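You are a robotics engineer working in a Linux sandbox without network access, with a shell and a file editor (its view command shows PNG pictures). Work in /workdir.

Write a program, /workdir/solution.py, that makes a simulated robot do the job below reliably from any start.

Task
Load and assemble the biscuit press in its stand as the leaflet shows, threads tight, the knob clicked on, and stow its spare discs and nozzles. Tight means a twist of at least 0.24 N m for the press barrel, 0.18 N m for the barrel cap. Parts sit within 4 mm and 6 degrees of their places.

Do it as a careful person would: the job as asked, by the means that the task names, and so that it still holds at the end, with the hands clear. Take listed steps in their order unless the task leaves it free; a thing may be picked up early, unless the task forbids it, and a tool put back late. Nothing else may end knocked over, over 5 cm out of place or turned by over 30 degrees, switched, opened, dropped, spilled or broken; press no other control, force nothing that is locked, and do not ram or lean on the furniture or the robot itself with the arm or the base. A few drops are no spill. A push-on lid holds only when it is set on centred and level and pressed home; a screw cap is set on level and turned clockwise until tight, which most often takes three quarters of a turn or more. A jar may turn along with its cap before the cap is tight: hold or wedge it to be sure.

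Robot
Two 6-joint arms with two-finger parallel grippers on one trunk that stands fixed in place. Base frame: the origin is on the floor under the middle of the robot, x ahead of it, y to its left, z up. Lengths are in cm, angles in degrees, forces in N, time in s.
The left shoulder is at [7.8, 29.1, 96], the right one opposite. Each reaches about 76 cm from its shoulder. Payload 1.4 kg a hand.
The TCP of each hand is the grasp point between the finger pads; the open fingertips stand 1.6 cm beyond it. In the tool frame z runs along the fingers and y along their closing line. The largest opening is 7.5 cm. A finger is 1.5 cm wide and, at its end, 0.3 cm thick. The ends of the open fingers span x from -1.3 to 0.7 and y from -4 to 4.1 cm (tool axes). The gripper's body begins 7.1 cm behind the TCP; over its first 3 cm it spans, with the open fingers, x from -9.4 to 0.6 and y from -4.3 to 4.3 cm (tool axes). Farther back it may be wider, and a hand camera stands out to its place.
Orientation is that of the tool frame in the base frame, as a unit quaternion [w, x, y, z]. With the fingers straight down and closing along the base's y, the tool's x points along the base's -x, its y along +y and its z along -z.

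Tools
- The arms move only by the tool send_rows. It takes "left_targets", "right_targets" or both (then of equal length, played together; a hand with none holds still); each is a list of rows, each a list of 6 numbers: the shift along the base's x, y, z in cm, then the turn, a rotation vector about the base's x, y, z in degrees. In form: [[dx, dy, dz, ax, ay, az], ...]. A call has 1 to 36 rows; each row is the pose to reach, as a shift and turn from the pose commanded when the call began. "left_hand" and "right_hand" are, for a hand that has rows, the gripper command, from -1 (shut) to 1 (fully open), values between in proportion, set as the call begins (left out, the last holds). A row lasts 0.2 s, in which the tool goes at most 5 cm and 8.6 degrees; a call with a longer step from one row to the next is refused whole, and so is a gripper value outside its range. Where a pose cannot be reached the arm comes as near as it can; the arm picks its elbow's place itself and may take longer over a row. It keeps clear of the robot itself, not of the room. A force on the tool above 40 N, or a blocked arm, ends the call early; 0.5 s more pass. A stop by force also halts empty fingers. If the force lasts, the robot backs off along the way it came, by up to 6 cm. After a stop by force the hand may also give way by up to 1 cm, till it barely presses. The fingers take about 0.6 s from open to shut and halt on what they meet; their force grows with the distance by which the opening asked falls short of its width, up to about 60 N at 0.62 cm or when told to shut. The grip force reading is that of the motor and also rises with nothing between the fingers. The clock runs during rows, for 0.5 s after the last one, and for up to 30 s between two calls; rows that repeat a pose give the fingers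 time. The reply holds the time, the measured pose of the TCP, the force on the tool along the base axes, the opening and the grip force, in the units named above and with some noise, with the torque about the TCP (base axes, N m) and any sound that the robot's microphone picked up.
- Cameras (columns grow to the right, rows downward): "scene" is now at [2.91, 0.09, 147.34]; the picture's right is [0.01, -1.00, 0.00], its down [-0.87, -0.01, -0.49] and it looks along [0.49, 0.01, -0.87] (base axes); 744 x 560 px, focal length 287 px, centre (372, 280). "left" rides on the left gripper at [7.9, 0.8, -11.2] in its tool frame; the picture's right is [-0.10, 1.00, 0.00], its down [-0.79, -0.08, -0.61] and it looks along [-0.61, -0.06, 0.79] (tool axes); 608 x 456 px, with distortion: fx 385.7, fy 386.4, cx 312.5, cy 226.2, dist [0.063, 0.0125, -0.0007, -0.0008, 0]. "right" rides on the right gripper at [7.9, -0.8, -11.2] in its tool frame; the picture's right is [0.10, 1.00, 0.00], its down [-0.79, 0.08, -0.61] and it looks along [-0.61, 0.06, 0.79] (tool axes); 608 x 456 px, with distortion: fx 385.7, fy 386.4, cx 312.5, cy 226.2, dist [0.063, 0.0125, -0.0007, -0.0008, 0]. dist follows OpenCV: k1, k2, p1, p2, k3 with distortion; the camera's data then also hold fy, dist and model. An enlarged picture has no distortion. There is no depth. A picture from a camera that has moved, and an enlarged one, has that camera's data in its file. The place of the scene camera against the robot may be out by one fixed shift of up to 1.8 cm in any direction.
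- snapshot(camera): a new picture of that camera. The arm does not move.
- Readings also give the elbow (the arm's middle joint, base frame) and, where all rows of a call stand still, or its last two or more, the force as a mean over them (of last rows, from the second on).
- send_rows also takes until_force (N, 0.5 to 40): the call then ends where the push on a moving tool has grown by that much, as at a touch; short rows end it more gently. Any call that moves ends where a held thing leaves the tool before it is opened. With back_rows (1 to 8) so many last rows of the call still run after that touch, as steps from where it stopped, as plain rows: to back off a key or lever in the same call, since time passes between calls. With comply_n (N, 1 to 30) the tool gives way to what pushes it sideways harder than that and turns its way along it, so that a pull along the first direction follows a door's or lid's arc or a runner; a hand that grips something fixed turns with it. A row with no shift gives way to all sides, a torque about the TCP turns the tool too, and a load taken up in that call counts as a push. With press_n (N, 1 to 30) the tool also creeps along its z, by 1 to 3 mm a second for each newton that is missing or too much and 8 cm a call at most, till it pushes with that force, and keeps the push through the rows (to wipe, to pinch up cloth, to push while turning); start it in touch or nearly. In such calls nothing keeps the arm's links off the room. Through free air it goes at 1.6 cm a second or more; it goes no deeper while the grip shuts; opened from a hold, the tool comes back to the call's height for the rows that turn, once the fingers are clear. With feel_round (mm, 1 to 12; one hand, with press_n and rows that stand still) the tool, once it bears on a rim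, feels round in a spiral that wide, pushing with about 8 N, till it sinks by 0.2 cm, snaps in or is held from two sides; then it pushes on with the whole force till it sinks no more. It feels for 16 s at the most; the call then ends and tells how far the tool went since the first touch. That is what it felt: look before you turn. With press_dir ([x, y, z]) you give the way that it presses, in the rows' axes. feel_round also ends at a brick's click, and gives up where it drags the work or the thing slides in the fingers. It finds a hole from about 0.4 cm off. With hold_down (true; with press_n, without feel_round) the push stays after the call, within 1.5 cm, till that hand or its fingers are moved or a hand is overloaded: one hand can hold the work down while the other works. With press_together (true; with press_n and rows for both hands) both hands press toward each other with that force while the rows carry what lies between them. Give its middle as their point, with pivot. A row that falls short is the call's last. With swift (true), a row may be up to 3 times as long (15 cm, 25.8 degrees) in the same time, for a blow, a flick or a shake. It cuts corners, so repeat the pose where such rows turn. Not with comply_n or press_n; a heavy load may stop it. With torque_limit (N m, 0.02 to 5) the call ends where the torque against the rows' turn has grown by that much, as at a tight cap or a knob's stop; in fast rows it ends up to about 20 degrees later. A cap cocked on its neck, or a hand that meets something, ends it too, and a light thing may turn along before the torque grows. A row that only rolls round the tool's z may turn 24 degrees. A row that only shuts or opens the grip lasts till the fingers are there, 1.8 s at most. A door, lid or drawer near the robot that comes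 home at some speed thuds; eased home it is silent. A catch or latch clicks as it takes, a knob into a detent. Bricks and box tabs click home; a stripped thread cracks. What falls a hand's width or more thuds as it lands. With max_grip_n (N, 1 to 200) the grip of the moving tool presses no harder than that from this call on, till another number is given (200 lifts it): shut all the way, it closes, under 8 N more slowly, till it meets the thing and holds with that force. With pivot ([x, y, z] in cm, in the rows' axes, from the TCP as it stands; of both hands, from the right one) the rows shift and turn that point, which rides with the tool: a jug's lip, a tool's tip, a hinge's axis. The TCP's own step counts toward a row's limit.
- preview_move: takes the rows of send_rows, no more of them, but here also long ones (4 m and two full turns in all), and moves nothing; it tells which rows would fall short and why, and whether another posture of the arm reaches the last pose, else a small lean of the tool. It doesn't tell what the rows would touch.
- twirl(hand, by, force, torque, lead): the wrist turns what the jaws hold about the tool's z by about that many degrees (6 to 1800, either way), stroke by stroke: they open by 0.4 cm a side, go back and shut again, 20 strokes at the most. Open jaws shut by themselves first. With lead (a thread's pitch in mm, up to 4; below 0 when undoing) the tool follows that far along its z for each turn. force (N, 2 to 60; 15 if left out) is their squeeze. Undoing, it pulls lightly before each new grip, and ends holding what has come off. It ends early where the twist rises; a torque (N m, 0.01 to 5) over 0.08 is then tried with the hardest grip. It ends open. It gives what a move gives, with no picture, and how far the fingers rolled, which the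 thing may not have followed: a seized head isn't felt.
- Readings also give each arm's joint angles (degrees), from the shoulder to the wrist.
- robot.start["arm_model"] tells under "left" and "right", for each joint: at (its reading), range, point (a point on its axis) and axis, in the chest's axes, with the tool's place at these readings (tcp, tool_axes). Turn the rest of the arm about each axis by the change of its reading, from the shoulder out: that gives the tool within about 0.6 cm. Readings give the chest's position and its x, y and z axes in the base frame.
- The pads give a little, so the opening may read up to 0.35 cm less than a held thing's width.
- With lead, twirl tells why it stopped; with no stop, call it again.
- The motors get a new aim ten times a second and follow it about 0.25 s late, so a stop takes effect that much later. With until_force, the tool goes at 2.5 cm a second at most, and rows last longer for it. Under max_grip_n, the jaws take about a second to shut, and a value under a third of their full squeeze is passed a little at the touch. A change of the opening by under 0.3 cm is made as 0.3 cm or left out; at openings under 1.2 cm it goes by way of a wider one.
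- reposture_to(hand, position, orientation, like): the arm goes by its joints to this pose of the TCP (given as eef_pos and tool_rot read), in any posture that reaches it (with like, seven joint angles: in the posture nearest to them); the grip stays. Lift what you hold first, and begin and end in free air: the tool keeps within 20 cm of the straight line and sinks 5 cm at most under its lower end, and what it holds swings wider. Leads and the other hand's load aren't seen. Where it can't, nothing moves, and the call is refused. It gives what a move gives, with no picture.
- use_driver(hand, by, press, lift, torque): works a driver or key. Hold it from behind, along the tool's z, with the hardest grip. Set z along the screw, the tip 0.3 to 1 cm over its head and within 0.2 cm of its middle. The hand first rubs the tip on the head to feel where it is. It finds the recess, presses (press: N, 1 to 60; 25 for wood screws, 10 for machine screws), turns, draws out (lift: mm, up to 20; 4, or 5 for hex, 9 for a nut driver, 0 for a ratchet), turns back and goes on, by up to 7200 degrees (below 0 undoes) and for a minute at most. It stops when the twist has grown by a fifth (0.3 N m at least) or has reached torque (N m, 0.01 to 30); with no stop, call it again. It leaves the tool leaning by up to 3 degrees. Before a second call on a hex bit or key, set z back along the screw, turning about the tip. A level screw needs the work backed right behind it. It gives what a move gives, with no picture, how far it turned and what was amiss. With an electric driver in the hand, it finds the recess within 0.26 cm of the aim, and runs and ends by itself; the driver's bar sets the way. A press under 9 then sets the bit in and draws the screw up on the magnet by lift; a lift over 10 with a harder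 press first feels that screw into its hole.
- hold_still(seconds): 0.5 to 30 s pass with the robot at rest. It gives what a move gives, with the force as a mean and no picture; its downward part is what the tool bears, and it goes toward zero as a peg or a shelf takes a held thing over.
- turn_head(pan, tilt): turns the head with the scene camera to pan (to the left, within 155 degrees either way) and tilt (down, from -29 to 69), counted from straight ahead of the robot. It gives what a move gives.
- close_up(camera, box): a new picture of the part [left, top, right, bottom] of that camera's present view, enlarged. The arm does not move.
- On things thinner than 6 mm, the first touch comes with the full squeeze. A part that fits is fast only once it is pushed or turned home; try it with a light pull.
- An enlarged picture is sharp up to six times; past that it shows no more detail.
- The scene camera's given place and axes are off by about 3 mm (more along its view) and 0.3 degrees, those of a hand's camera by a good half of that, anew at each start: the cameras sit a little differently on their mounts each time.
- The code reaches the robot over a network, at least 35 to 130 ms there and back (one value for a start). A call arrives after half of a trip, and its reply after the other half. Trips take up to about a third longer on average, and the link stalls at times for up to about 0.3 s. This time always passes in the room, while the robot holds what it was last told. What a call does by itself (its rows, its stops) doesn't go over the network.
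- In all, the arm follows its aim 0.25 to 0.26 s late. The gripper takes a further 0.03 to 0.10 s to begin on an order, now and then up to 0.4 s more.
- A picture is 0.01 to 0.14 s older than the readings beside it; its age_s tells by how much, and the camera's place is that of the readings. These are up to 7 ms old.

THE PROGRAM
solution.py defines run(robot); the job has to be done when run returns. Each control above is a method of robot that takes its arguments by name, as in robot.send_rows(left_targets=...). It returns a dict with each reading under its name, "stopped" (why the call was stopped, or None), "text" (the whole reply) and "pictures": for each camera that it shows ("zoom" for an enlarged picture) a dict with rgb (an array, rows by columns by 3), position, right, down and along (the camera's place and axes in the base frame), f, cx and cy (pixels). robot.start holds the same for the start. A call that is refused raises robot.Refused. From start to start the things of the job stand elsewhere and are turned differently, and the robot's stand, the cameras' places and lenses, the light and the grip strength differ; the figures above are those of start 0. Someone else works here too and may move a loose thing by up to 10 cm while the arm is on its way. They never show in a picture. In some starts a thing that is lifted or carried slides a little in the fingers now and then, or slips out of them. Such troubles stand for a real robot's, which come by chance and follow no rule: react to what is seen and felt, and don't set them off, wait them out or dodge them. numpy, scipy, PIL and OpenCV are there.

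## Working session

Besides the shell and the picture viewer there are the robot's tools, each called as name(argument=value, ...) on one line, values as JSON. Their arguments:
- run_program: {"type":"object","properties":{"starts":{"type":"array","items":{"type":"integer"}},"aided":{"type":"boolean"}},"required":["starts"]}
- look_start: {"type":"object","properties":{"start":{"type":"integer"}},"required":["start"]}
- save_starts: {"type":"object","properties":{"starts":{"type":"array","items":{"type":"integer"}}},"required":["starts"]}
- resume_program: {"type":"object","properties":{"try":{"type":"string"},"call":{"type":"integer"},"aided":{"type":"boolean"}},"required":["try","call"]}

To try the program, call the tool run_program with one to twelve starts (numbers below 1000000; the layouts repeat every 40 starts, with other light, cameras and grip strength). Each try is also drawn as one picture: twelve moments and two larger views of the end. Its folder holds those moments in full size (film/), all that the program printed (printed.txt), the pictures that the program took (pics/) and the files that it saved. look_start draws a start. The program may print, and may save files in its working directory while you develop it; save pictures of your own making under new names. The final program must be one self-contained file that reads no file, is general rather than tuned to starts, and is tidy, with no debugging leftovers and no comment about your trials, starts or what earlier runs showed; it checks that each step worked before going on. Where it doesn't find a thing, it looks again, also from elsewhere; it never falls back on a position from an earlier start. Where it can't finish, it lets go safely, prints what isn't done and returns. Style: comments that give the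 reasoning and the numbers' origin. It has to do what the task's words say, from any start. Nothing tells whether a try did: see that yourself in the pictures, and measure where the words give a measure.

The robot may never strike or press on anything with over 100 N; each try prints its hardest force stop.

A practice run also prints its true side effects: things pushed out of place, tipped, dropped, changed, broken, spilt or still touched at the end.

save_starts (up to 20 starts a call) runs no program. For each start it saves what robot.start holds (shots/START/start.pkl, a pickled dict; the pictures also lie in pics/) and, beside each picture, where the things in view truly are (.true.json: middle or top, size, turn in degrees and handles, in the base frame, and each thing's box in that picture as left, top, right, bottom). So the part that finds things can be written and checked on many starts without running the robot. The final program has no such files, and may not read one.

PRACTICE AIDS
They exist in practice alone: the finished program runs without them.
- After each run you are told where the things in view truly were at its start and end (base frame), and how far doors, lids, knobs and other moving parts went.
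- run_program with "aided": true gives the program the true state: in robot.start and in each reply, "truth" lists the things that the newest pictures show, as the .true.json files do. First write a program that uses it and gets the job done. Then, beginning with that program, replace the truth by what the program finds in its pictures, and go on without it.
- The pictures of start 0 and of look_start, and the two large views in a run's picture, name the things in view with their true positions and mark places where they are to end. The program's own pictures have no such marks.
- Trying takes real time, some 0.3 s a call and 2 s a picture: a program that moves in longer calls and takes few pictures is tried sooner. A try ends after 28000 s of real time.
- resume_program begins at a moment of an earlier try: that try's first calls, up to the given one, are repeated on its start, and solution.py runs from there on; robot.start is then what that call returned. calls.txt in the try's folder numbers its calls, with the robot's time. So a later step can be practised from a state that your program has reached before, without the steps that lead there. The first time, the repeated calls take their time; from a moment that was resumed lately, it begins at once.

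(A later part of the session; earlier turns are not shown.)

```bash
cd /workdir && wc -l src/* dev/*.py && cat dev/mk.sh
```

```text
    94 src/a_geometry.py
   111 src/b_shapes.py
   311 src/c_vision.py
   128 src/d_parts.py
   223 src/e_arm.py
   145 src/f_plan.py
    86 src/g_survey.py
   244 src/h_world.py
   170 src/i_handle.py
   344 src/j_job.py
    14 dev/an1.py
    29 dev/an10.py
     6 dev/an11.py
    16 dev/an12.py
    18 dev/an13.py
    23 dev/an14.py
    37 dev/an15.py
    10 dev/an16.py
    14 dev/an17.py
    49 dev/an18.py
     8 dev/an19.py
    15 dev/an2.py
    13 dev/an20.py
    21 dev/an21.py
    31 dev/an22.py
    28 dev/an23.py
    17 dev/an24.py
     9 dev/an25.py
    14 dev/an26.py
    18 dev/an27.py
    14 dev/an28.py
     6 dev/an3.py
    15 dev/an4.py
    26 dev/an5.py
    19 dev/an6.py
    15 dev/an7.py
    13 dev/an8.py
    15 dev/an9.py
    54 dev/base0.py
    75 dev/dbg.py
    19 dev/draw.py
     6 dev/ed.py
    34 dev/exp1.py
    19 dev/exp10.py
    42 dev/exp11.py
    18 dev/exp12.py
    10 dev/exp13.py
    14 dev/exp14.py
    59 dev/exp2.py
    37 dev/exp3.py
    14 dev/exp4.py
    26 dev/exp5.py
    18 dev/exp6.py
    32 dev/exp7.py
    32 dev/exp8.py
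    21 dev/exp9.py
    18 dev/kin0.py
    26 dev/lib.py
    50 dev/models0.py
    14 dev/mont.py
     7 dev/ov.py
  3014 total
#!/bin/bash
# usage: mk.sh [dev file]  -> solution.py
cd /workdir; cat src/[a-z]_*.py > solution.py
for f in "$@"; do cat $f >> solution.py; done
python3 -c "compile(open('/workdir/solution.py').read(),'s','exec')"
```

```bash
cd /workdir && cat src/a_geometry.py src/b_shapes.py src/d_parts.py
```

```text
from collections import Counter
from contextlib import suppress
from itertools import chain

import cv2
import numpy as np
from scipy.linalg import block_diag
from scipy.ndimage import distance_transform_edt
from scipy.spatial import ConvexHull
from scipy.spatial.distance import cdist
from scipy.spatial.transform import Rotation

# ---------------------------------------------------------------------------
# Geometry. Lengths are in cm and angles in degrees; a pose is a 4 x 4 matrix.
# ---------------------------------------------------------------------------

X, Y, Z = np.eye(3)
norm = np.linalg.norm


def unit(v):
    return v / (norm(v, axis=-1, keepdims=True) + 1e-12)


def rot(vector):
    return Rotation.from_rotvec(np.radians(vector)).as_matrix()


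def rotvec(R):
    return np.degrees(Rotation.from_matrix(R[:3, :3]).as_rotvec())


def about(axis, degrees):
    """Rotations about the x, y or z axis (0, 1, 2) by an angle or an array of angles."""
    c, s = np.cos(np.radians(degrees)), np.sin(np.radians(degrees))
    i, j = (axis + 1) % 3, (axis + 2) % 3
    R = np.zeros((*np.shape(degrees), 3, 3))
    R[..., axis, axis], R[..., i, i], R[..., j, j], R[..., j, i], R[..., i, j] = 1, c, c, s, -s
    return R


def pose(p=(0, 0, 0), R=np.eye(3)):
    T = np.zeros((*np.broadcast_shapes(np.shape(p)[:-1], R.shape[:-2]), 4, 4))
    T[..., :3, :3], T[..., :3, 3], T[..., 3, 3] = R, p, 1
    return T


def upright(p, yaw=0.0):
    return pose(p, about(2, yaw))


def inv(T):
    return pose(-T[:3, :3].T @ T[:3, 3], T[:3, :3].T)


def apply(T, points):
    points = np.asarray(points, float)
    return points @ np.swapaxes(T[..., :3, :3], -1, -2) + (T[..., None, :3, 3] if T.ndim > 2 else T[:3, 3])


def nudged(T, step):
    """T shifted by step[:3] and turned about its own origin by the rotation vector step[3:]."""
    return pose(T[..., :3, 3] + step[:3], rot(step[3:]) @ T[..., :3, :3])


def step_between(A, B):
    """The step that nudges pose A into pose B."""
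    return np.r_[B[:3, 3] - A[:3, 3], rotvec(B[:3, :3] @ A[:3, :3].T)]


def lifted(T, height):
    return pose(Z * height) @ T


def heading(v):
    return np.degrees(np.arctan2(v[1], v[0]))


def angle(a, b):
    return np.degrees(np.arccos(np.clip(unit(a) @ unit(b), -1, 1)))


def angle_from_down(directions):
    return np.degrees(np.arccos(np.clip(-directions[..., 2], -1, 1)))


def swing(a, b):
    """The least rotation that takes direction a to direction b."""
    return rot(unit(np.cross(a, b)) * angle(a, b))


def wrap(degrees, period=360.0):
    return (degrees + period / 2) % period - period / 2


# ---------------------------------------------------------------------------
# Shapes. A part is a list of solids; a solid is a convex body, perhaps with a
# convex bore through it, and knows the edges that a camera can see of it.
# ---------------------------------------------------------------------------


class Solid:
    def __init__(self, material, planes, corners, bore=None):
        self.material, self.planes, self.corners, self.bore = material, planes, corners, bore
        self.middle = corners.mean(0)
        self.radius = norm(corners - self.middle, axis=1).max()
        self.lines, self.circles, self.flanks = [], [], []

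    def hit(self, origin, rays):
        """Distance along each ray to this solid (inf for a miss) and the face's normal there."""
        enter, leave, face, _ = ray_span(self.planes, origin, rays)
        normal = self.planes[face, :3]
        if self.bore is not None:
            bore_in, bore_out, _, wall = ray_span(self.bore, origin, rays)
            inside = (bore_in < enter) & (enter < bore_out)
            enter = np.where(inside, bore_out, enter)
            normal = np.where(inside[:, None], -self.bore[wall, :3], normal)
        return np.where((enter < leave) & (enter > 0), enter, np.inf), normal


def ray_span(planes, origin, rays):
    """Where rays enter and leave the convex body {x: n.x <= d}, and through which planes."""
    slope = rays @ planes[:, :3].T + 1e-12
    reach = (planes[:, 3] - planes[:, :3] @ origin) / slope
    enter, leave = np.where(slope < 0, reach, -1e9), np.where(slope > 0, reach, 1e9)
    return enter.max(1), leave.min(1), enter.argmax(1), leave.argmin(1)


def block(material, centre, size):
    centre, half = np.array(centre, float), np.array(size) / 2
    signs = np.array([(i, j, k) for i in (-1, 1) for j in (-1, 1) for k in (-1, 1)])
    planes = np.array([[*(s * a), s * a @ centre + a @ half] for a in np.eye(3) for s in (-1, 1)])
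    solid = Solid(material, planes, centre + signs * half)
    solid.lines = [(solid.corners[i], solid.corners[j]) for i in range(8) for j in range(i)
                   if np.abs(signs[i] - signs[j]).sum() == 2]
    return solid


def ring_points(radius, z, count, at=(0, 0), phase=0.0):
    a = np.radians(phase + np.arange(count) * 360 / count)
    return np.c_[at[0] + radius * np.cos(a), at[1] + radius * np.sin(a), np.full(count, float(z))]


def turned(material, z0, z1, r0, r1=None, bore=0.0, at=(0, 0), sides=0, bore_sides=0, edges="bft"):
    """A cylinder or cone about z or, with sides, a prism with r0 from its axis to a flat.
    edges names those worth fitting: b(ottom), f(lank), t(op)."""
    r1 = r0 if r1 is None else r1

    def walls(flats, low, high, scale):
        """Round walls are 24-sided ones that lie just within the solid, so they hide none of its edges."""
        scale = 1 if flats else scale
        n = ring_points(1, scale * (low - high) / (z1 - z0), flats or 24)
        return np.c_[n, scale * low + n[:, :2] @ at + n[:, 2] * z0] / norm(n[0])

    def corners(count, radius, z):
        return ring_points(radius / np.cos(np.pi / count), z, count, at, 180 / count)

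    count = sides or 24
    planes = np.vstack([walls(sides, r0, r1, 0.99), [[0, 0, 1, z1], [0, 0, -1, -z0]]])
    solid = Solid(material, planes, np.vstack([corners(count, r0, z0), corners(count, r1, z1)]),
                  walls(bore_sides, bore, bore, 1) if bore else None)
    for key, z, outer in (("b", z0, r0), ("t", z1, r1)):
        for radius, flats in ((outer, sides), (bore, bore_sides)):
            if key in edges and flats and radius:
                points = corners(flats, radius, z)
                solid.lines += list(zip(points, np.roll(points, 1, 0)))
            elif key in edges and radius:
                solid.circles.append((np.array([*at, z]), radius))
    if "f" in edges and sides:
        solid.lines += list(zip(corners(sides, r0, z0), corners(sides, r1, z1)))
    elif "f" in edges:
        solid.flanks.append((np.array([*at, z0]), r0, z1 - z0, r1))
    return solid


def hull(material, points):
    points = np.array(points, float)
    equations = np.unique(ConvexHull(points).equations.round(6), axis=0)
    return Solid(material, equations * [1, 1, 1, -1], points)


def edge_samples(solids, eye, spacing):
    """Points along all edges and outlines as seen from eye (in the part's frame), their tangents,
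    and whether each lies on a smooth flank."""
    points, tangents, smooth = [], [], []
    for solid in solids:
        lines = [(a, b, False) for a, b in solid.lines]
        for foot, r0, height, r1 in solid.flanks:
            to_eye = eye - foot
            cosine = (r0 + (r1 - r0) * to_eye[2] / height) / norm(to_eye[:2])
            for side in (-1, 1) if abs(cosine) < 1 else ():
                out = rot(Z * (heading(to_eye) + side * np.degrees(np.arccos(cosine)))) @ X
                lines.append((foot + r0 * out, foot + r1 * out + height * Z, True))
        for a, b, flank in lines:
            count = int(norm(b - a) / spacing + 0.5)
            points.append(a + np.outer((np.arange(count) + 0.5) / max(count, 1), b - a))
            tangents.append(np.tile(unit(b - a), (count, 1)))
            smooth += [flank] * count
        for centre, radius in solid.circles:
            out = ring_points(1, 0, max(16, int(2 * np.pi * radius / spacing)))
            points.append(centre + radius * out)
            tangents.append(np.cross(Z, out))
            smooth += [False] * len(out)
    return np.vstack(points), np.vstack(tangents), np.array(smooth)


# ---------------------------------------------------------------------------
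# The things of the job. Sizes are measured from enlarged camera pictures. A
# part's z axis points up as it sits in the press; its origin is at its foot.
# ---------------------------------------------------------------------------

BOARD = 2.2     # the stand's top face, above the table
SOCKET, SLOTS, PEGS = (-5.8, 0), ((2.5, 2.4), (2.5, -2.4)), ((8.3, 2.4), (8.3, -2.4))
PEDESTAL, BLOCK_SLOTS = (-3.8, 0), ((3.5, 2.2), (3.5, -2.2))
DISC_RADIUS = 2.2


def slot_walls(x, y, floor):
    return [wall for side in (-1, 1) for wall in (
        block("wood", (x, y + side * 0.55, floor + 0.8), (5.4, 0.4, 1.6)),
        block("wood", (x + side * 2.465, y, floor + 0.8), (0.47, 0.7, 1.6)))]


def stand_solids():
    hexagon = dict(bore=2.87, at=SOCKET, sides=6, bore_sides=6)
    solids = [block("wood", (0, 0, BOARD - 0.9), (20.96, 9.5, 1.8)),
              turned("wood", BOARD, BOARD + 0.6, 3.52, edges="b", **hexagon),
              turned("grey", BOARD + 0.6, BOARD + 0.62, 3.52, edges="t", **hexagon)]
    for slot, peg in zip(SLOTS, PEGS):
        solids += slot_walls(*slot, BOARD) + [turned("wood", BOARD, BOARD + 0.8, 0.83, at=peg),
                                              turned("wood", BOARD + 0.8, BOARD + 1.17, 0.83, 0.55, at=peg, edges="ft")]
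    return solids


def block_solids():
    return [block("wood", (0, 0, 0.6), (14, 8, 1.2)), turned("wood", 1.2, 2.2, 1.3, at=PEDESTAL, edges=""),
            *slot_walls(*BLOCK_SLOTS[0], 1.2), *slot_walls(*BLOCK_SLOTS[1], 1.2)]


def finger_solids(opening):
    """Both fingers and the gripper's body, in the tool frame. A finger is a tapering plate,
    given by z, front edge, back edge and thickness of five sections."""
    sections = ((1.6, 0.68, -0.69, 0.15), (-1.09, 0.57, -2.68, 0.74), (-2.56, 0.72, -3.56, 1.16),
                (-4.52, 0.7, -4.77, 2.01), (-6.2, 0.7, -6.5, 2.4))
    solids = [block("black", (-4.3, 0, -9), (10.4, 18, 5.8))]
    solids[0].lines = []
    for side in (-1, 1):
        corners = np.array([[(x, side * (opening / 2 + 0.04 + y), z) for x, y in ((front, thick), (back, 0), (front, 0), (back, 0.5 * thick))]
                            for z, front, back, thick in sections])
        for k in range(4):
            solids.append(hull("black", corners[k:k + 2].reshape(-1, 3)))
            # The edges that stand out against the table as the hand's camera sees them.
            solids[-1].lines = [corners[k:k + 2, 0]] * (k < 3) + [corners[k:k + 2, 1]] * (k < 2) + [corners[0, 1:3]] * (k == 0)
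    return solids


class Part(Body):
    """colour: the material to search for, and mark: its height on the part.
    grip: height on the axis that the pads close on; reach: how far the fingertips go past that point.
    width: the opening there; squeeze: the grip force in N; give: how much less the opening may read.
    period: the turn about z after which the part looks the same (0 if it is round)."""

    def __init__(self, name, solids, colour, mark, grip=0.0, reach=0.0, width=0.0, squeeze=25, give=0.4, period=0, two_sided=False):
        super().__init__(solids, None)
        self.name, self.colour, self.mark, self.period, self.two_sided = name, colour, mark, period, two_sided
        self.grip, self.reach, self.width, self.squeeze, self.give = grip, reach, width, squeeze, give
        self.height, self.radius = self.corners[:, 2].max(), norm(self.corners[:, :2], axis=1).max()
        self.laid_out = pose()      # how it lies on the table at the start
        self.carrier = None         # what it lies on, if that is not the table
        self.seat = None            # its pose in the stand's frame, once it is in place
        self.done = False           # whether its step of the leaflet is finished

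    @property
    def middle(self):
        return apply(self.pose, Z * self.height / 2)

    @property
    def tilt(self):
        return angle(self.pose[:3, 2], Z)


def make_parts():
    def disc(colour):
        return Part(f"{colour} disc", [turned(colour, 0, 0.4, DISC_RADIUS - 0.02)], colour, 0.4, 0.2, 0.2, 4.4, two_sided=True)

    def nozzle(name):
        return Part(name, [turned("mirror", 0, 1.29, 1.25, edges="bf"), turned("mirror", 1.29, 3.8, 1.25, 0.55, bore=0.44, edges="ft"),
                           turned("black", 3.7, 3.78, 0.44, edges="")], "steel", 2.6, 0.9, 0.55, 2.5)

    parts = [
        Part("stand", stand_solids(), "wood", BOARD, period=360),
        Part("drying block", block_solids(), "wood", 1.2, period=360),
        Part("saucer", [turned("white", 0, 1.1, 2.8, 4.2, bore=2.6, edges="t")], "white", 0.8),
        Part("ring", [turned("teal", 0, 0.4, 2.8, bore=1.8, sides=6), turned("teal", 0.4, 1.6, 2.8, bore=2.3, sides=6)],
             "teal", 1.2, 1.3, 0.35, 5.6, period=60),
        Part("cap", [turned("teal", 0, 1.5, 2.7, bore=0.48)], "teal", 1.2, 0.9, 0.6, 5.4),
        Part("barrel", [turned("glass", 0.01, 9.99, 2.2, bore=2.0, edges="f"), turned("teal", 1.3, 2.0, 2.23, bore=2.15, edges="bt"),
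                        *(turned("thread", z, z + 0.57, 2.25, bore=2.16, edges="bt") for z in (0, 9.43))],
             "teal", 1.65, 8.6, 1.0, 4.4),
        # Soft food keeps a dent from about 7 N on, and a light grip comes out 2 to 3 N harder than asked.
        Part("dough", [turned("dough", 0, 1.2, 1.67, 1.75, edges="bf"), turned("dough", 1.2, 3.65, 1.75, edges="f"),
                       turned("dough", 3.65, 4.85, 1.75, 1.67, edges="ft")],
             "dough", 3.5, 3.3, 0.8, 3.5, squeeze=3, give=1.0, two_sided=True),
        Part("plunger", [turned("white", 0, 0.67, 1.9), turned("mirror", 0.67, 9.07, 0.4, edges="ft"),
                         turned("mirror", 9.07, 9.2, 0.4, 0.28, edges="t")], "white", 0.6, 8.0, 1.2, 0.8),
        Part("knob", [turned("white", 0, 1.57, 1.0, 1.1, edges="bf"), turned("white", 1.57, 2.55, 1.8),
                      turned("white", 2.55, 2.9, 1.8, 1.55, edges="ft")], "white", 2.5, 2.1, 0.8, 3.6),
        disc("red"), disc("blue"), disc("yellow"), nozzle("first nozzle"), nozzle("second nozzle")]
    parts = {part.name: part for part in parts}
    parts["barrel"].laid_out, parts["dough"].laid_out = resting_poses(parts["barrel"])[1], pose(0.4 * Z)
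    for name in ("saucer", "red disc", "blue disc", "yellow disc"):     # found by way of the dough and the drying block
        parts[name].laid_out = None
        parts["dough" if name == "saucer" else name].carrier = parts["saucer" if name == "saucer" else "drying block"]
    return parts


def on_edge(x, y, floor):
    """A disc standing in a slot that runs along x."""
    return pose((x, y + 0.2, floor + DISC_RADIUS), about(0, 90))


def resting_poses(part):
    """The ways a round part can lie on a flat top at the origin: one for each long edge of its profile."""
    radii = part.corners[:, 0] if part.period else norm(part.corners[:, :2], axis=1)
    profile = np.c_[np.r_[radii, -radii], np.tile(part.corners[:, 2], 2)].round(3)
    outline, poses = ConvexHull(profile), []
    lengths = norm(np.diff(profile[outline.simplices], axis=1)[:, 0], axis=1)
    for length, (out, up, offset) in sorted(zip(lengths, outline.equations), key=lambda edge: -edge[0]):
        if out > -1e-6 and length > 0.9 and not (part.two_sided and up > 0.99):
            R = about(1, np.degrees(np.arctan2(out, -up)))
            if all(angle(R[:, 2], T[:3, 2]) > 8 for T in poses):
                poses.append(pose((-R[0, 2] * part.mark, 0, -offset), R))
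    return sorted(poses, key=lambda T: -T[2, 2])
```

```bash
cd /workdir && cat src/c_vision.py
```

```text
# ---------------------------------------------------------------------------
# Vision. A part's model is projected into a picture and moved until its edges
# lie on edges of the picture that have the right colours on both sides.
# ---------------------------------------------------------------------------

# Hue as (log R/G, log B/G) less that of the table top, which takes out the light's and the
# camera's cast; then the spread toward grey, where glare and shade move it, and across that.
GREY = (0.11, 0.03)
HUES = {
    "table": ((0.0, 0.0), 0.05, 0.05),
    "wood": ((0.32, -0.32), 0.145, 0.06),
    "grey": ((0.09, 0.04), 0.07, 0.06),
    "white": ((0.12, 0.01), 0.06, 0.06),
    "glass": ((0.08, 0.04), 0.07, 0.05),
    "steel": ((0.02, 0.0), 0.13, 0.10),
    "teal": ((-0.78, 0.06), 0.33, 0.09),
    "red": ((1.05, -0.1), 0.38, 0.18),
    "dough": ((0.23, -0.5), 0.15, 0.065),
    "veiled": ((0.195, -0.33), 0.14, 0.035),        # dough, bare or behind the barrel's wall
    "yellow": ((0.27, -1.15), 0.35, 0.12),
    "blue": ((-0.26, 0.48), 0.24, 0.11),
}


def camera_pose(shot):
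    axes = np.array([shot["right"], shot["down"], shot["along"]]).T
    return pose(shot["position"], Rotation.from_matrix(axes).as_matrix())


class Picture:
    def __init__(self, shot, table_hue=None, shrink=1):
        self.shot, self.pose = shot, camera_pose(shot)
        self.focal = np.array([shot["f"], shot.get("fy", shot["f"])]) / shrink
        self.centre = np.array([shot["cx"], shot["cy"]]) / shrink - 0.5     # pixel indices count from its middle
        self.dist = np.array(shot.get("dist", np.zeros(5)), float)
        rgb = cv2.resize(np.asarray(shot["rgb"], np.float32), None, fx=1 / shrink, fy=1 / shrink, interpolation=cv2.INTER_AREA)
        self.rgb = cv2.GaussianBlur(rgb, (0, 0), 0.8)
        self.size = np.array(self.rgb.shape[1::-1])
        logs = np.log(self.rgb + 6)
        hue = logs[..., [0, 2]] - logs[..., [1]]
        self.table_hue, table_light = self.balance(hue, logs[..., 1], table_hue)
        self.hue, self.light = hue - self.table_hue, logs[..., 1] - table_light
        self.maps, self.shrunk = {}, {1: self}

    @staticmethod
    def balance(hue, light, guess):
        """Hue and brightness of the table top: the pale green nearest to the guess, or the greenest one."""
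        bright = light[::4, ::4] > np.percentile(light[::4, ::4], 90) - 0.8
        hue, light = hue[::4, ::4][bright], light[::4, ::4][bright]
        if guess is None:
            counts, edges, _ = np.histogram2d(*hue.T, bins=64, range=[(-0.32, 0.32)] * 2)
            counts = cv2.GaussianBlur(counts, (0, 0), 1.5)
            modes = np.argwhere((counts == cv2.dilate(counts, np.ones((5, 5)))) & (counts > 0.06 * counts.max()))
            guess = edges[modes[np.argmin(modes @ (2, 1))]] + 0.005
        for _ in range(4):
            weight = np.exp(-0.5 * ((hue - guess) ** 2).sum(1) / 0.025 ** 2) + 1e-9
            guess = weight @ hue / weight.sum()
        return guess.astype(np.float32), float(weight @ light / weight.sum())

    def coarse(self, body):
        """This picture shrunk until the body is some 50 pixels across, for searching."""
        radius = np.ptp(body.corners, axis=0).max() / 2 * self.focal[0] / norm(body.pose[:3, 3] - self.pose[:3, 3])
        shrink = 4 if radius > 110 else 2 if radius > 45 else 1
        if shrink not in self.shrunk:
            self.shrunk[shrink] = Picture(self.shot, self.table_hue, shrink)
        self.shrunk[shrink].pose = self.pose
        return self.shrunk[shrink]

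    def likeness(self, material):
        """How well each pixel's colour suits a material, from 0 to 1."""
        if material not in self.maps:
            if material == "black":
                like = np.clip((-0.3 - self.light) / 0.3, 0, 1) * (norm(self.hue - (0.17, 0.07), axis=2) < 0.3)
            elif material == "mirror":      # polished steel takes on any colour that is near it
                like = 0.6 + 0.4 * self.likeness("steel")
            elif material == "thread":      # white ridges on clear plastic: lighter than all that is near them
                lighter = cv2.GaussianBlur(self.light, (0, 0), 1) - cv2.GaussianBlur(self.light, (0, 0), 9)
                like = np.clip(lighter / 0.1, 0, 1) * (norm(self.hue - HUES["white"][0], axis=2) < 0.15)
            else:
                mean, along, across = HUES[material]
                a = unit(np.subtract(mean, GREY))
                off = (self.hue - np.float32(mean)) @ np.float32([a / along, [a[1] / across, -a[0] / across]]).T
                like = np.exp(-(off ** 2).sum(2) ** 2 / 16)
                if norm(mean) < 0.2:        # as neutral as the black fingers, but far brighter
                    like *= np.clip((self.light + (1.3 if material == "steel" else 0.9)) / 0.3, 0, 1)
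                else:                       # deep shade has no hue to go by
                    like = np.maximum(like, 0.5 * np.clip((-1.1 - self.light) / 0.4, 0, 1))
                if material == "white":
                    like *= np.clip(0.7 + self.light * 1.2, 0.7, 1)
            self.maps[material] = like.astype(np.float32)
        return self.maps[material]

    def project(self, points):
        """Pixels of points given in the camera's frame."""
        x, y = (points[..., :2] / np.maximum(points[..., 2:], 0.5)).T
        k1, k2, p1, p2, k3 = self.dist
        r2 = np.minimum(x * x + y * y, 2)
        scale = 1 + r2 * (k1 + r2 * (k2 + r2 * k3))
        return np.array([x * scale + 2 * p1 * x * y + p2 * (r2 + 2 * x * x),
                         y * scale + 2 * p2 * x * y + p1 * (r2 + 2 * y * y)]).T * self.focal + self.centre

    def pixel(self, points):
        return self.project(apply(inv(self.pose), points))

    def rays(self, pixels):
        """Unit rays through pixels, in the camera's frame."""
        flat = (np.array(pixels, float).reshape(-1, 1, 2) - self.centre) / self.focal
        flat = cv2.undistortPoints(flat, np.eye(3), self.dist)[:, 0]
        return unit(np.c_[flat, np.ones(len(flat))])

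    def at_height(self, pixels, z):
        rays = self.rays(pixels) @ self.pose[:3, :3].T
        return self.pose[:3, 3] + rays * (z - self.pose[2, 3]) / np.minimum(rays[:, 2:], -0.05)


def sample(image, pixels):
    pixels = np.ascontiguousarray(pixels, np.float32)
    return cv2.remap(image, pixels, None, cv2.INTER_LINEAR, borderMode=cv2.BORDER_REPLICATE)


def spread(shift, turn):
    """A pose's covariance from standard deviations of its shift (cm) and turn (degrees)."""
    return np.diag(np.r_[np.ones(3) * shift, np.ones(3) * turn] ** 2)


EXACT = spread(1e-3, 1e-3)


class Body:
    """A shape at a pose. A held one rides with the camera, so the camera's error does not move it."""

    def __init__(self, solids, T, held=False):
        self.solids, self.pose, self.held = solids, T, held
        self.corners = np.vstack([solid.corners for solid in solids])


def cast(placed, rays):
    """For rays from the camera and (solids, pose in the camera's frame) pairs:
    the distance, the pair's index, the material and the normal of the nearest hit."""
    depth, owner = np.full(len(rays), np.inf), np.full(len(rays), -1)
    material, normal = np.full(len(rays), "", "U8"), np.zeros((len(rays), 3))
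    for index, (solids, T) in enumerate(placed):
        eye, local = inv(T)[:3, 3], rays @ T[:3, :3]
        for solid in solids:
            to_middle = solid.middle - eye
            near = np.flatnonzero(to_middle @ to_middle - (local @ to_middle) ** 2 < solid.radius ** 2)
            if len(near):
                distance, facing = solid.hit(eye, local[near])
                wins = distance < depth[near]
                near = near[wins]
                depth[near], owner[near], material[near] = distance[wins], index, solid.material
                normal[near] = facing[wins] @ T[:3, :3].T
    return depth, owner, material, normal


class Outline:
    """The visible edge points of the first placed body, with the material on either side of each."""

    def __init__(self, picture, placed, most=600):
        solids, T = placed[0]
        spacing = max(4 * norm(T[:3, 3]) / picture.focal[0], 0.12)
        points, tangents, smooth = edge_samples(solids, inv(T)[:3, 3], spacing)
        points, tangents = apply(T, points), tangents @ T[:3, :3].T
        pixels = picture.project(points)
        keep = (points[:, 2] > 3) & (pixels > 5).all(1) & (pixels < picture.size - 6).all(1)
        self.framed = keep.mean()
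        points, tangents, smooth, pixels = points[keep], tangents[keep], smooth[keep], pixels[keep]
        across = unit(np.cross(points, tangents))
        normals = unit(picture.project(points + 0.01 * across) - pixels)
        along = unit(picture.project(points + 0.01 * tangents) - pixels)
        normals = unit(normals - along * (normals * along).sum(1, keepdims=True))

        # One ray to each point tells whether it is in sight; one to either side what borders on it.
        reach, offset = norm(points, axis=1), 1.6 / picture.focal[0]
        rays = unit(np.vstack([unit(points) + side * offset * across for side in (-1, 1, 0)]))
        depth, owner, material, facing = (a.reshape(3, len(points), *a.shape[1:]) for a in cast(placed, rays))
        in_sight = depth[2] > reach - 0.08
        covered = (depth[:2] < reach - np.where(owner[:2] == 0, np.where(smooth, 2.0, 0.8), 0.15)).any(0)
        own = (owner[:2] == 0) & (depth[:2] < reach + 0.8)
        crease = ((facing[0] * facing[1]).sum(1) < 0.7) | ~own.all(0) | (material[0] != material[1])
        keep = np.flatnonzero(in_sight & ~covered & own.any(0) & crease)
        self.length = len(keep) * spacing
        keep = keep[np.linspace(0, len(keep) - 1, min(most, len(keep))).astype(int)]
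        self.points, self.pixels, self.normals, self.material = points[keep], pixels[keep], normals[keep], material[:2, keep]
        # A mere change of shading is a weaker clue than a change of colour.
        self.weight = np.where(self.material[0] == self.material[1], 0.4, 1.0)

    def colour_match(self, picture, pixels):
        """How well the colours beside the given places (points x trials x 2) suit each edge point."""
        match = np.ones(pixels.shape[:2], np.float32)
        for first, second in set(zip(*self.material)):
            rows = (self.material[0] == first) & (self.material[1] == second)
            for side, this, other in ((-1, first, second), (1, second, first)):
                beside = pixels[rows] + 2.2 * side * self.normals[rows, None]
                if this and (this, other) != ("glass", "thread"):
                    match[rows] *= 0.15 + 0.85 * sample(picture.likeness(this), beside)
                elif other not in ("mirror", "glass"):
                    match[rows] *= 1 - 0.7 * sample(picture.likeness(other), beside)
        return match

    def contrast(self, picture, pixels):
        """Strength of the picture's edge across the outline at the given places; 1 is a faint edge."""
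        n = self.normals[:, None]
        t = n[..., ::-1] * (1, -1)
        step = sum(sample(picture.rgb, pixels + 0.7 * n + k * t) - sample(picture.rgb, pixels - 0.7 * n + k * t)
                   for k in (-1.5, 0, 1.5))
        return norm(step, axis=2) / (0.1 * sample(picture.rgb, pixels).mean(2) + 5)

    def candidates(self, picture, window):
        """Up to three edges of the picture along each point's normal: their offsets and merits."""
        offsets = np.arange(-window, window + 0.1, 0.5)
        pixels = self.pixels[:, None] + offsets[:, None] * self.normals[:, None]
        strength = self.contrast(picture, pixels)
        before, here, after = strength[:, :-2], strength[:, 1:-1], strength[:, 2:]
        merit = ((here > before) & (here >= after)) * here ** 2 / (1 + here ** 2) * self.colour_match(picture, pixels[:, 1:-1])
        exact = offsets[1:-1] + 0.25 * (before - after) / np.minimum(before - 2 * here + after, -1e-6)
        best = np.argsort(-merit, axis=1)[:, :3]
        return np.take_along_axis(exact, best, 1), np.take_along_axis(merit, best, 1)

    def best_shift(self, picture, radius):
        """The shift of the whole outline (pixels) at which it suits the picture best, and how well."""
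        shift = np.zeros(2)
        for span, pitch in ((radius, max(2.5, radius / 20)), (2, 1.0)):
            grid = np.arange(-span, span + 0.1, pitch)
            shifts = shift + np.stack(np.meshgrid(grid, grid), -1).reshape(-1, 2)
            pixels = self.pixels[:, None] + shifts
            strength = self.contrast(picture, pixels) ** 2
            merit = self.weight @ (strength / (1 + strength) * self.colour_match(picture, pixels))
            shift = shifts[np.argmax(merit)]
        return shift, merit.max() / self.weight.sum()


class Fit:
    """The most likely poses of a body and of the camera, given a picture and how sure both were before.
    score: the share of the body's visible outline that the picture bears out; seen: that outline's length in cm;
    framed: the share of the body that lies within the picture."""

    def __init__(self, picture, body, covariance, others, camera_covariance=EXACT):
        self.picture, self.body, self.others, self.start = picture, body, others, (picture.pose, body.pose)
        self.prior = self.information = np.linalg.inv(block_diag(camera_covariance, covariance))
        self.state, self.score, self.seen, self.framed = np.zeros(12), 0.0, 0.0, 0.0

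    @property
    def camera(self):
        return nudged(self.start[0], self.state[:6])

    @property
    def camera_covariance(self):
        return np.linalg.inv(self.information)[:6, :6]

    @property
    def pose(self):
        return nudged(self.start[1], self.state[6:])

    def placed(self):
        views = inv(self.camera), inv(self.start[0])
        return [(b.solids, views[b.held] @ T) for b, T in [(self.body, self.pose)] + [(b, b.pose) for b in self.others]]

    def jacobian(self, picture, P, directions):
        """Pixels that each point moves along its direction for a unit change of the state."""
        R = self.camera[:3, :3]
        pull = picture.focal[0] / P[:, 2:] * np.c_[directions, -(directions * P[:, :2]).sum(1) / P[:, 2]]
        arms = P, P - apply(inv(self.camera), self.pose[:3, 3])
        camera, body = (np.c_[pull @ R.T, np.radians(np.cross(arm, pull) @ R.T)] for arm in arms)
        return np.c_[-camera, body]

    def slide(self, reach):
        """Slides the whole outline up to reach (cm) across the picture to where it suits best."""
        picture = self.picture.coarse(self.body)
        outline = Outline(picture, self.placed(), 110)
        if len(outline.points) >= 8:
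            shift, self.score = outline.best_shift(picture, reach * picture.focal[0] / outline.points[:, 2].mean())
            J = np.array([self.jacobian(picture, outline.points, np.tile(d, (len(outline.points), 1))).mean(0) for d in np.eye(2)])
            self.state += np.linalg.solve(self.prior + J.T @ J, J.T @ shift - self.prior @ self.state)
        return self

    def refine(self):
        coarse = self.picture.coarse(self.body)
        for picture, window, widths in ((coarse, 8, (4, 3, 2, 1.5)), (coarse, 4, (2, 1.5, 1)),
                                        (self.picture, 6, (3, 2, 1.5, 1)), (self.picture, 3, (1, 0.7, 0.7, 0.6))):
            outline = Outline(picture, self.placed())
            self.score, self.seen, self.framed = 0.0, outline.length, outline.framed
            if len(outline.points) < 8:
                break
            J, change = self.jacobian(picture, outline.points, outline.normals), np.zeros(12)
            offsets, merits = outline.candidates(picture, window)
            for width in widths:
                vote = merits * np.exp(-0.5 * ((offsets - (J @ change)[:, None]) / width) ** 2)
                share = vote / (vote.sum(1, keepdims=True) + 0.15)
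                trust = share.sum(1) * outline.weight / max(width, 1.0) ** 2
                target = (share * offsets).sum(1) / (share.sum(1) + 1e-9)
                self.information = self.prior + J.T @ (J * trust[:, None])
                change = np.linalg.solve(self.information, J.T @ (trust * target) - self.prior @ self.state)
            self.state += change
            support = (merits * (np.abs(offsets - (J @ change)[:, None]) < 1.3)).max(1)
            self.score = support @ outline.weight / outline.weight.sum()
        self.score *= np.sqrt(self.colour_share(0))
        return self

    def colour_share(self, index):
        """How well the colours suit the body within its outline (index 0), or bare table around it (index -1)."""
        placed = self.placed()
        pixels = self.picture.project(apply(placed[0][1], self.body.corners))
        margin = 0.2 * np.ptp(pixels, axis=0) * (index < 0)
        low, high = np.clip([pixels.min(0) - margin, pixels.max(0) + margin], 0, self.picture.size - 1)
        grid = np.stack(np.meshgrid(*np.linspace(low, high, 22).T), -1).reshape(-1, 2)
        _, owner, material, _ = cast(placed, self.picture.rays(grid))
        like = [sample(self.picture.likeness(m or "table"), grid[None, (owner == index) & (material == m)])[0]
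                for m in set(material[owner == index]) - {"glass", "thread"}]
        return np.concatenate(like + [np.full(12, 0.6)]).mean()     # a few pixels alone tell little
```

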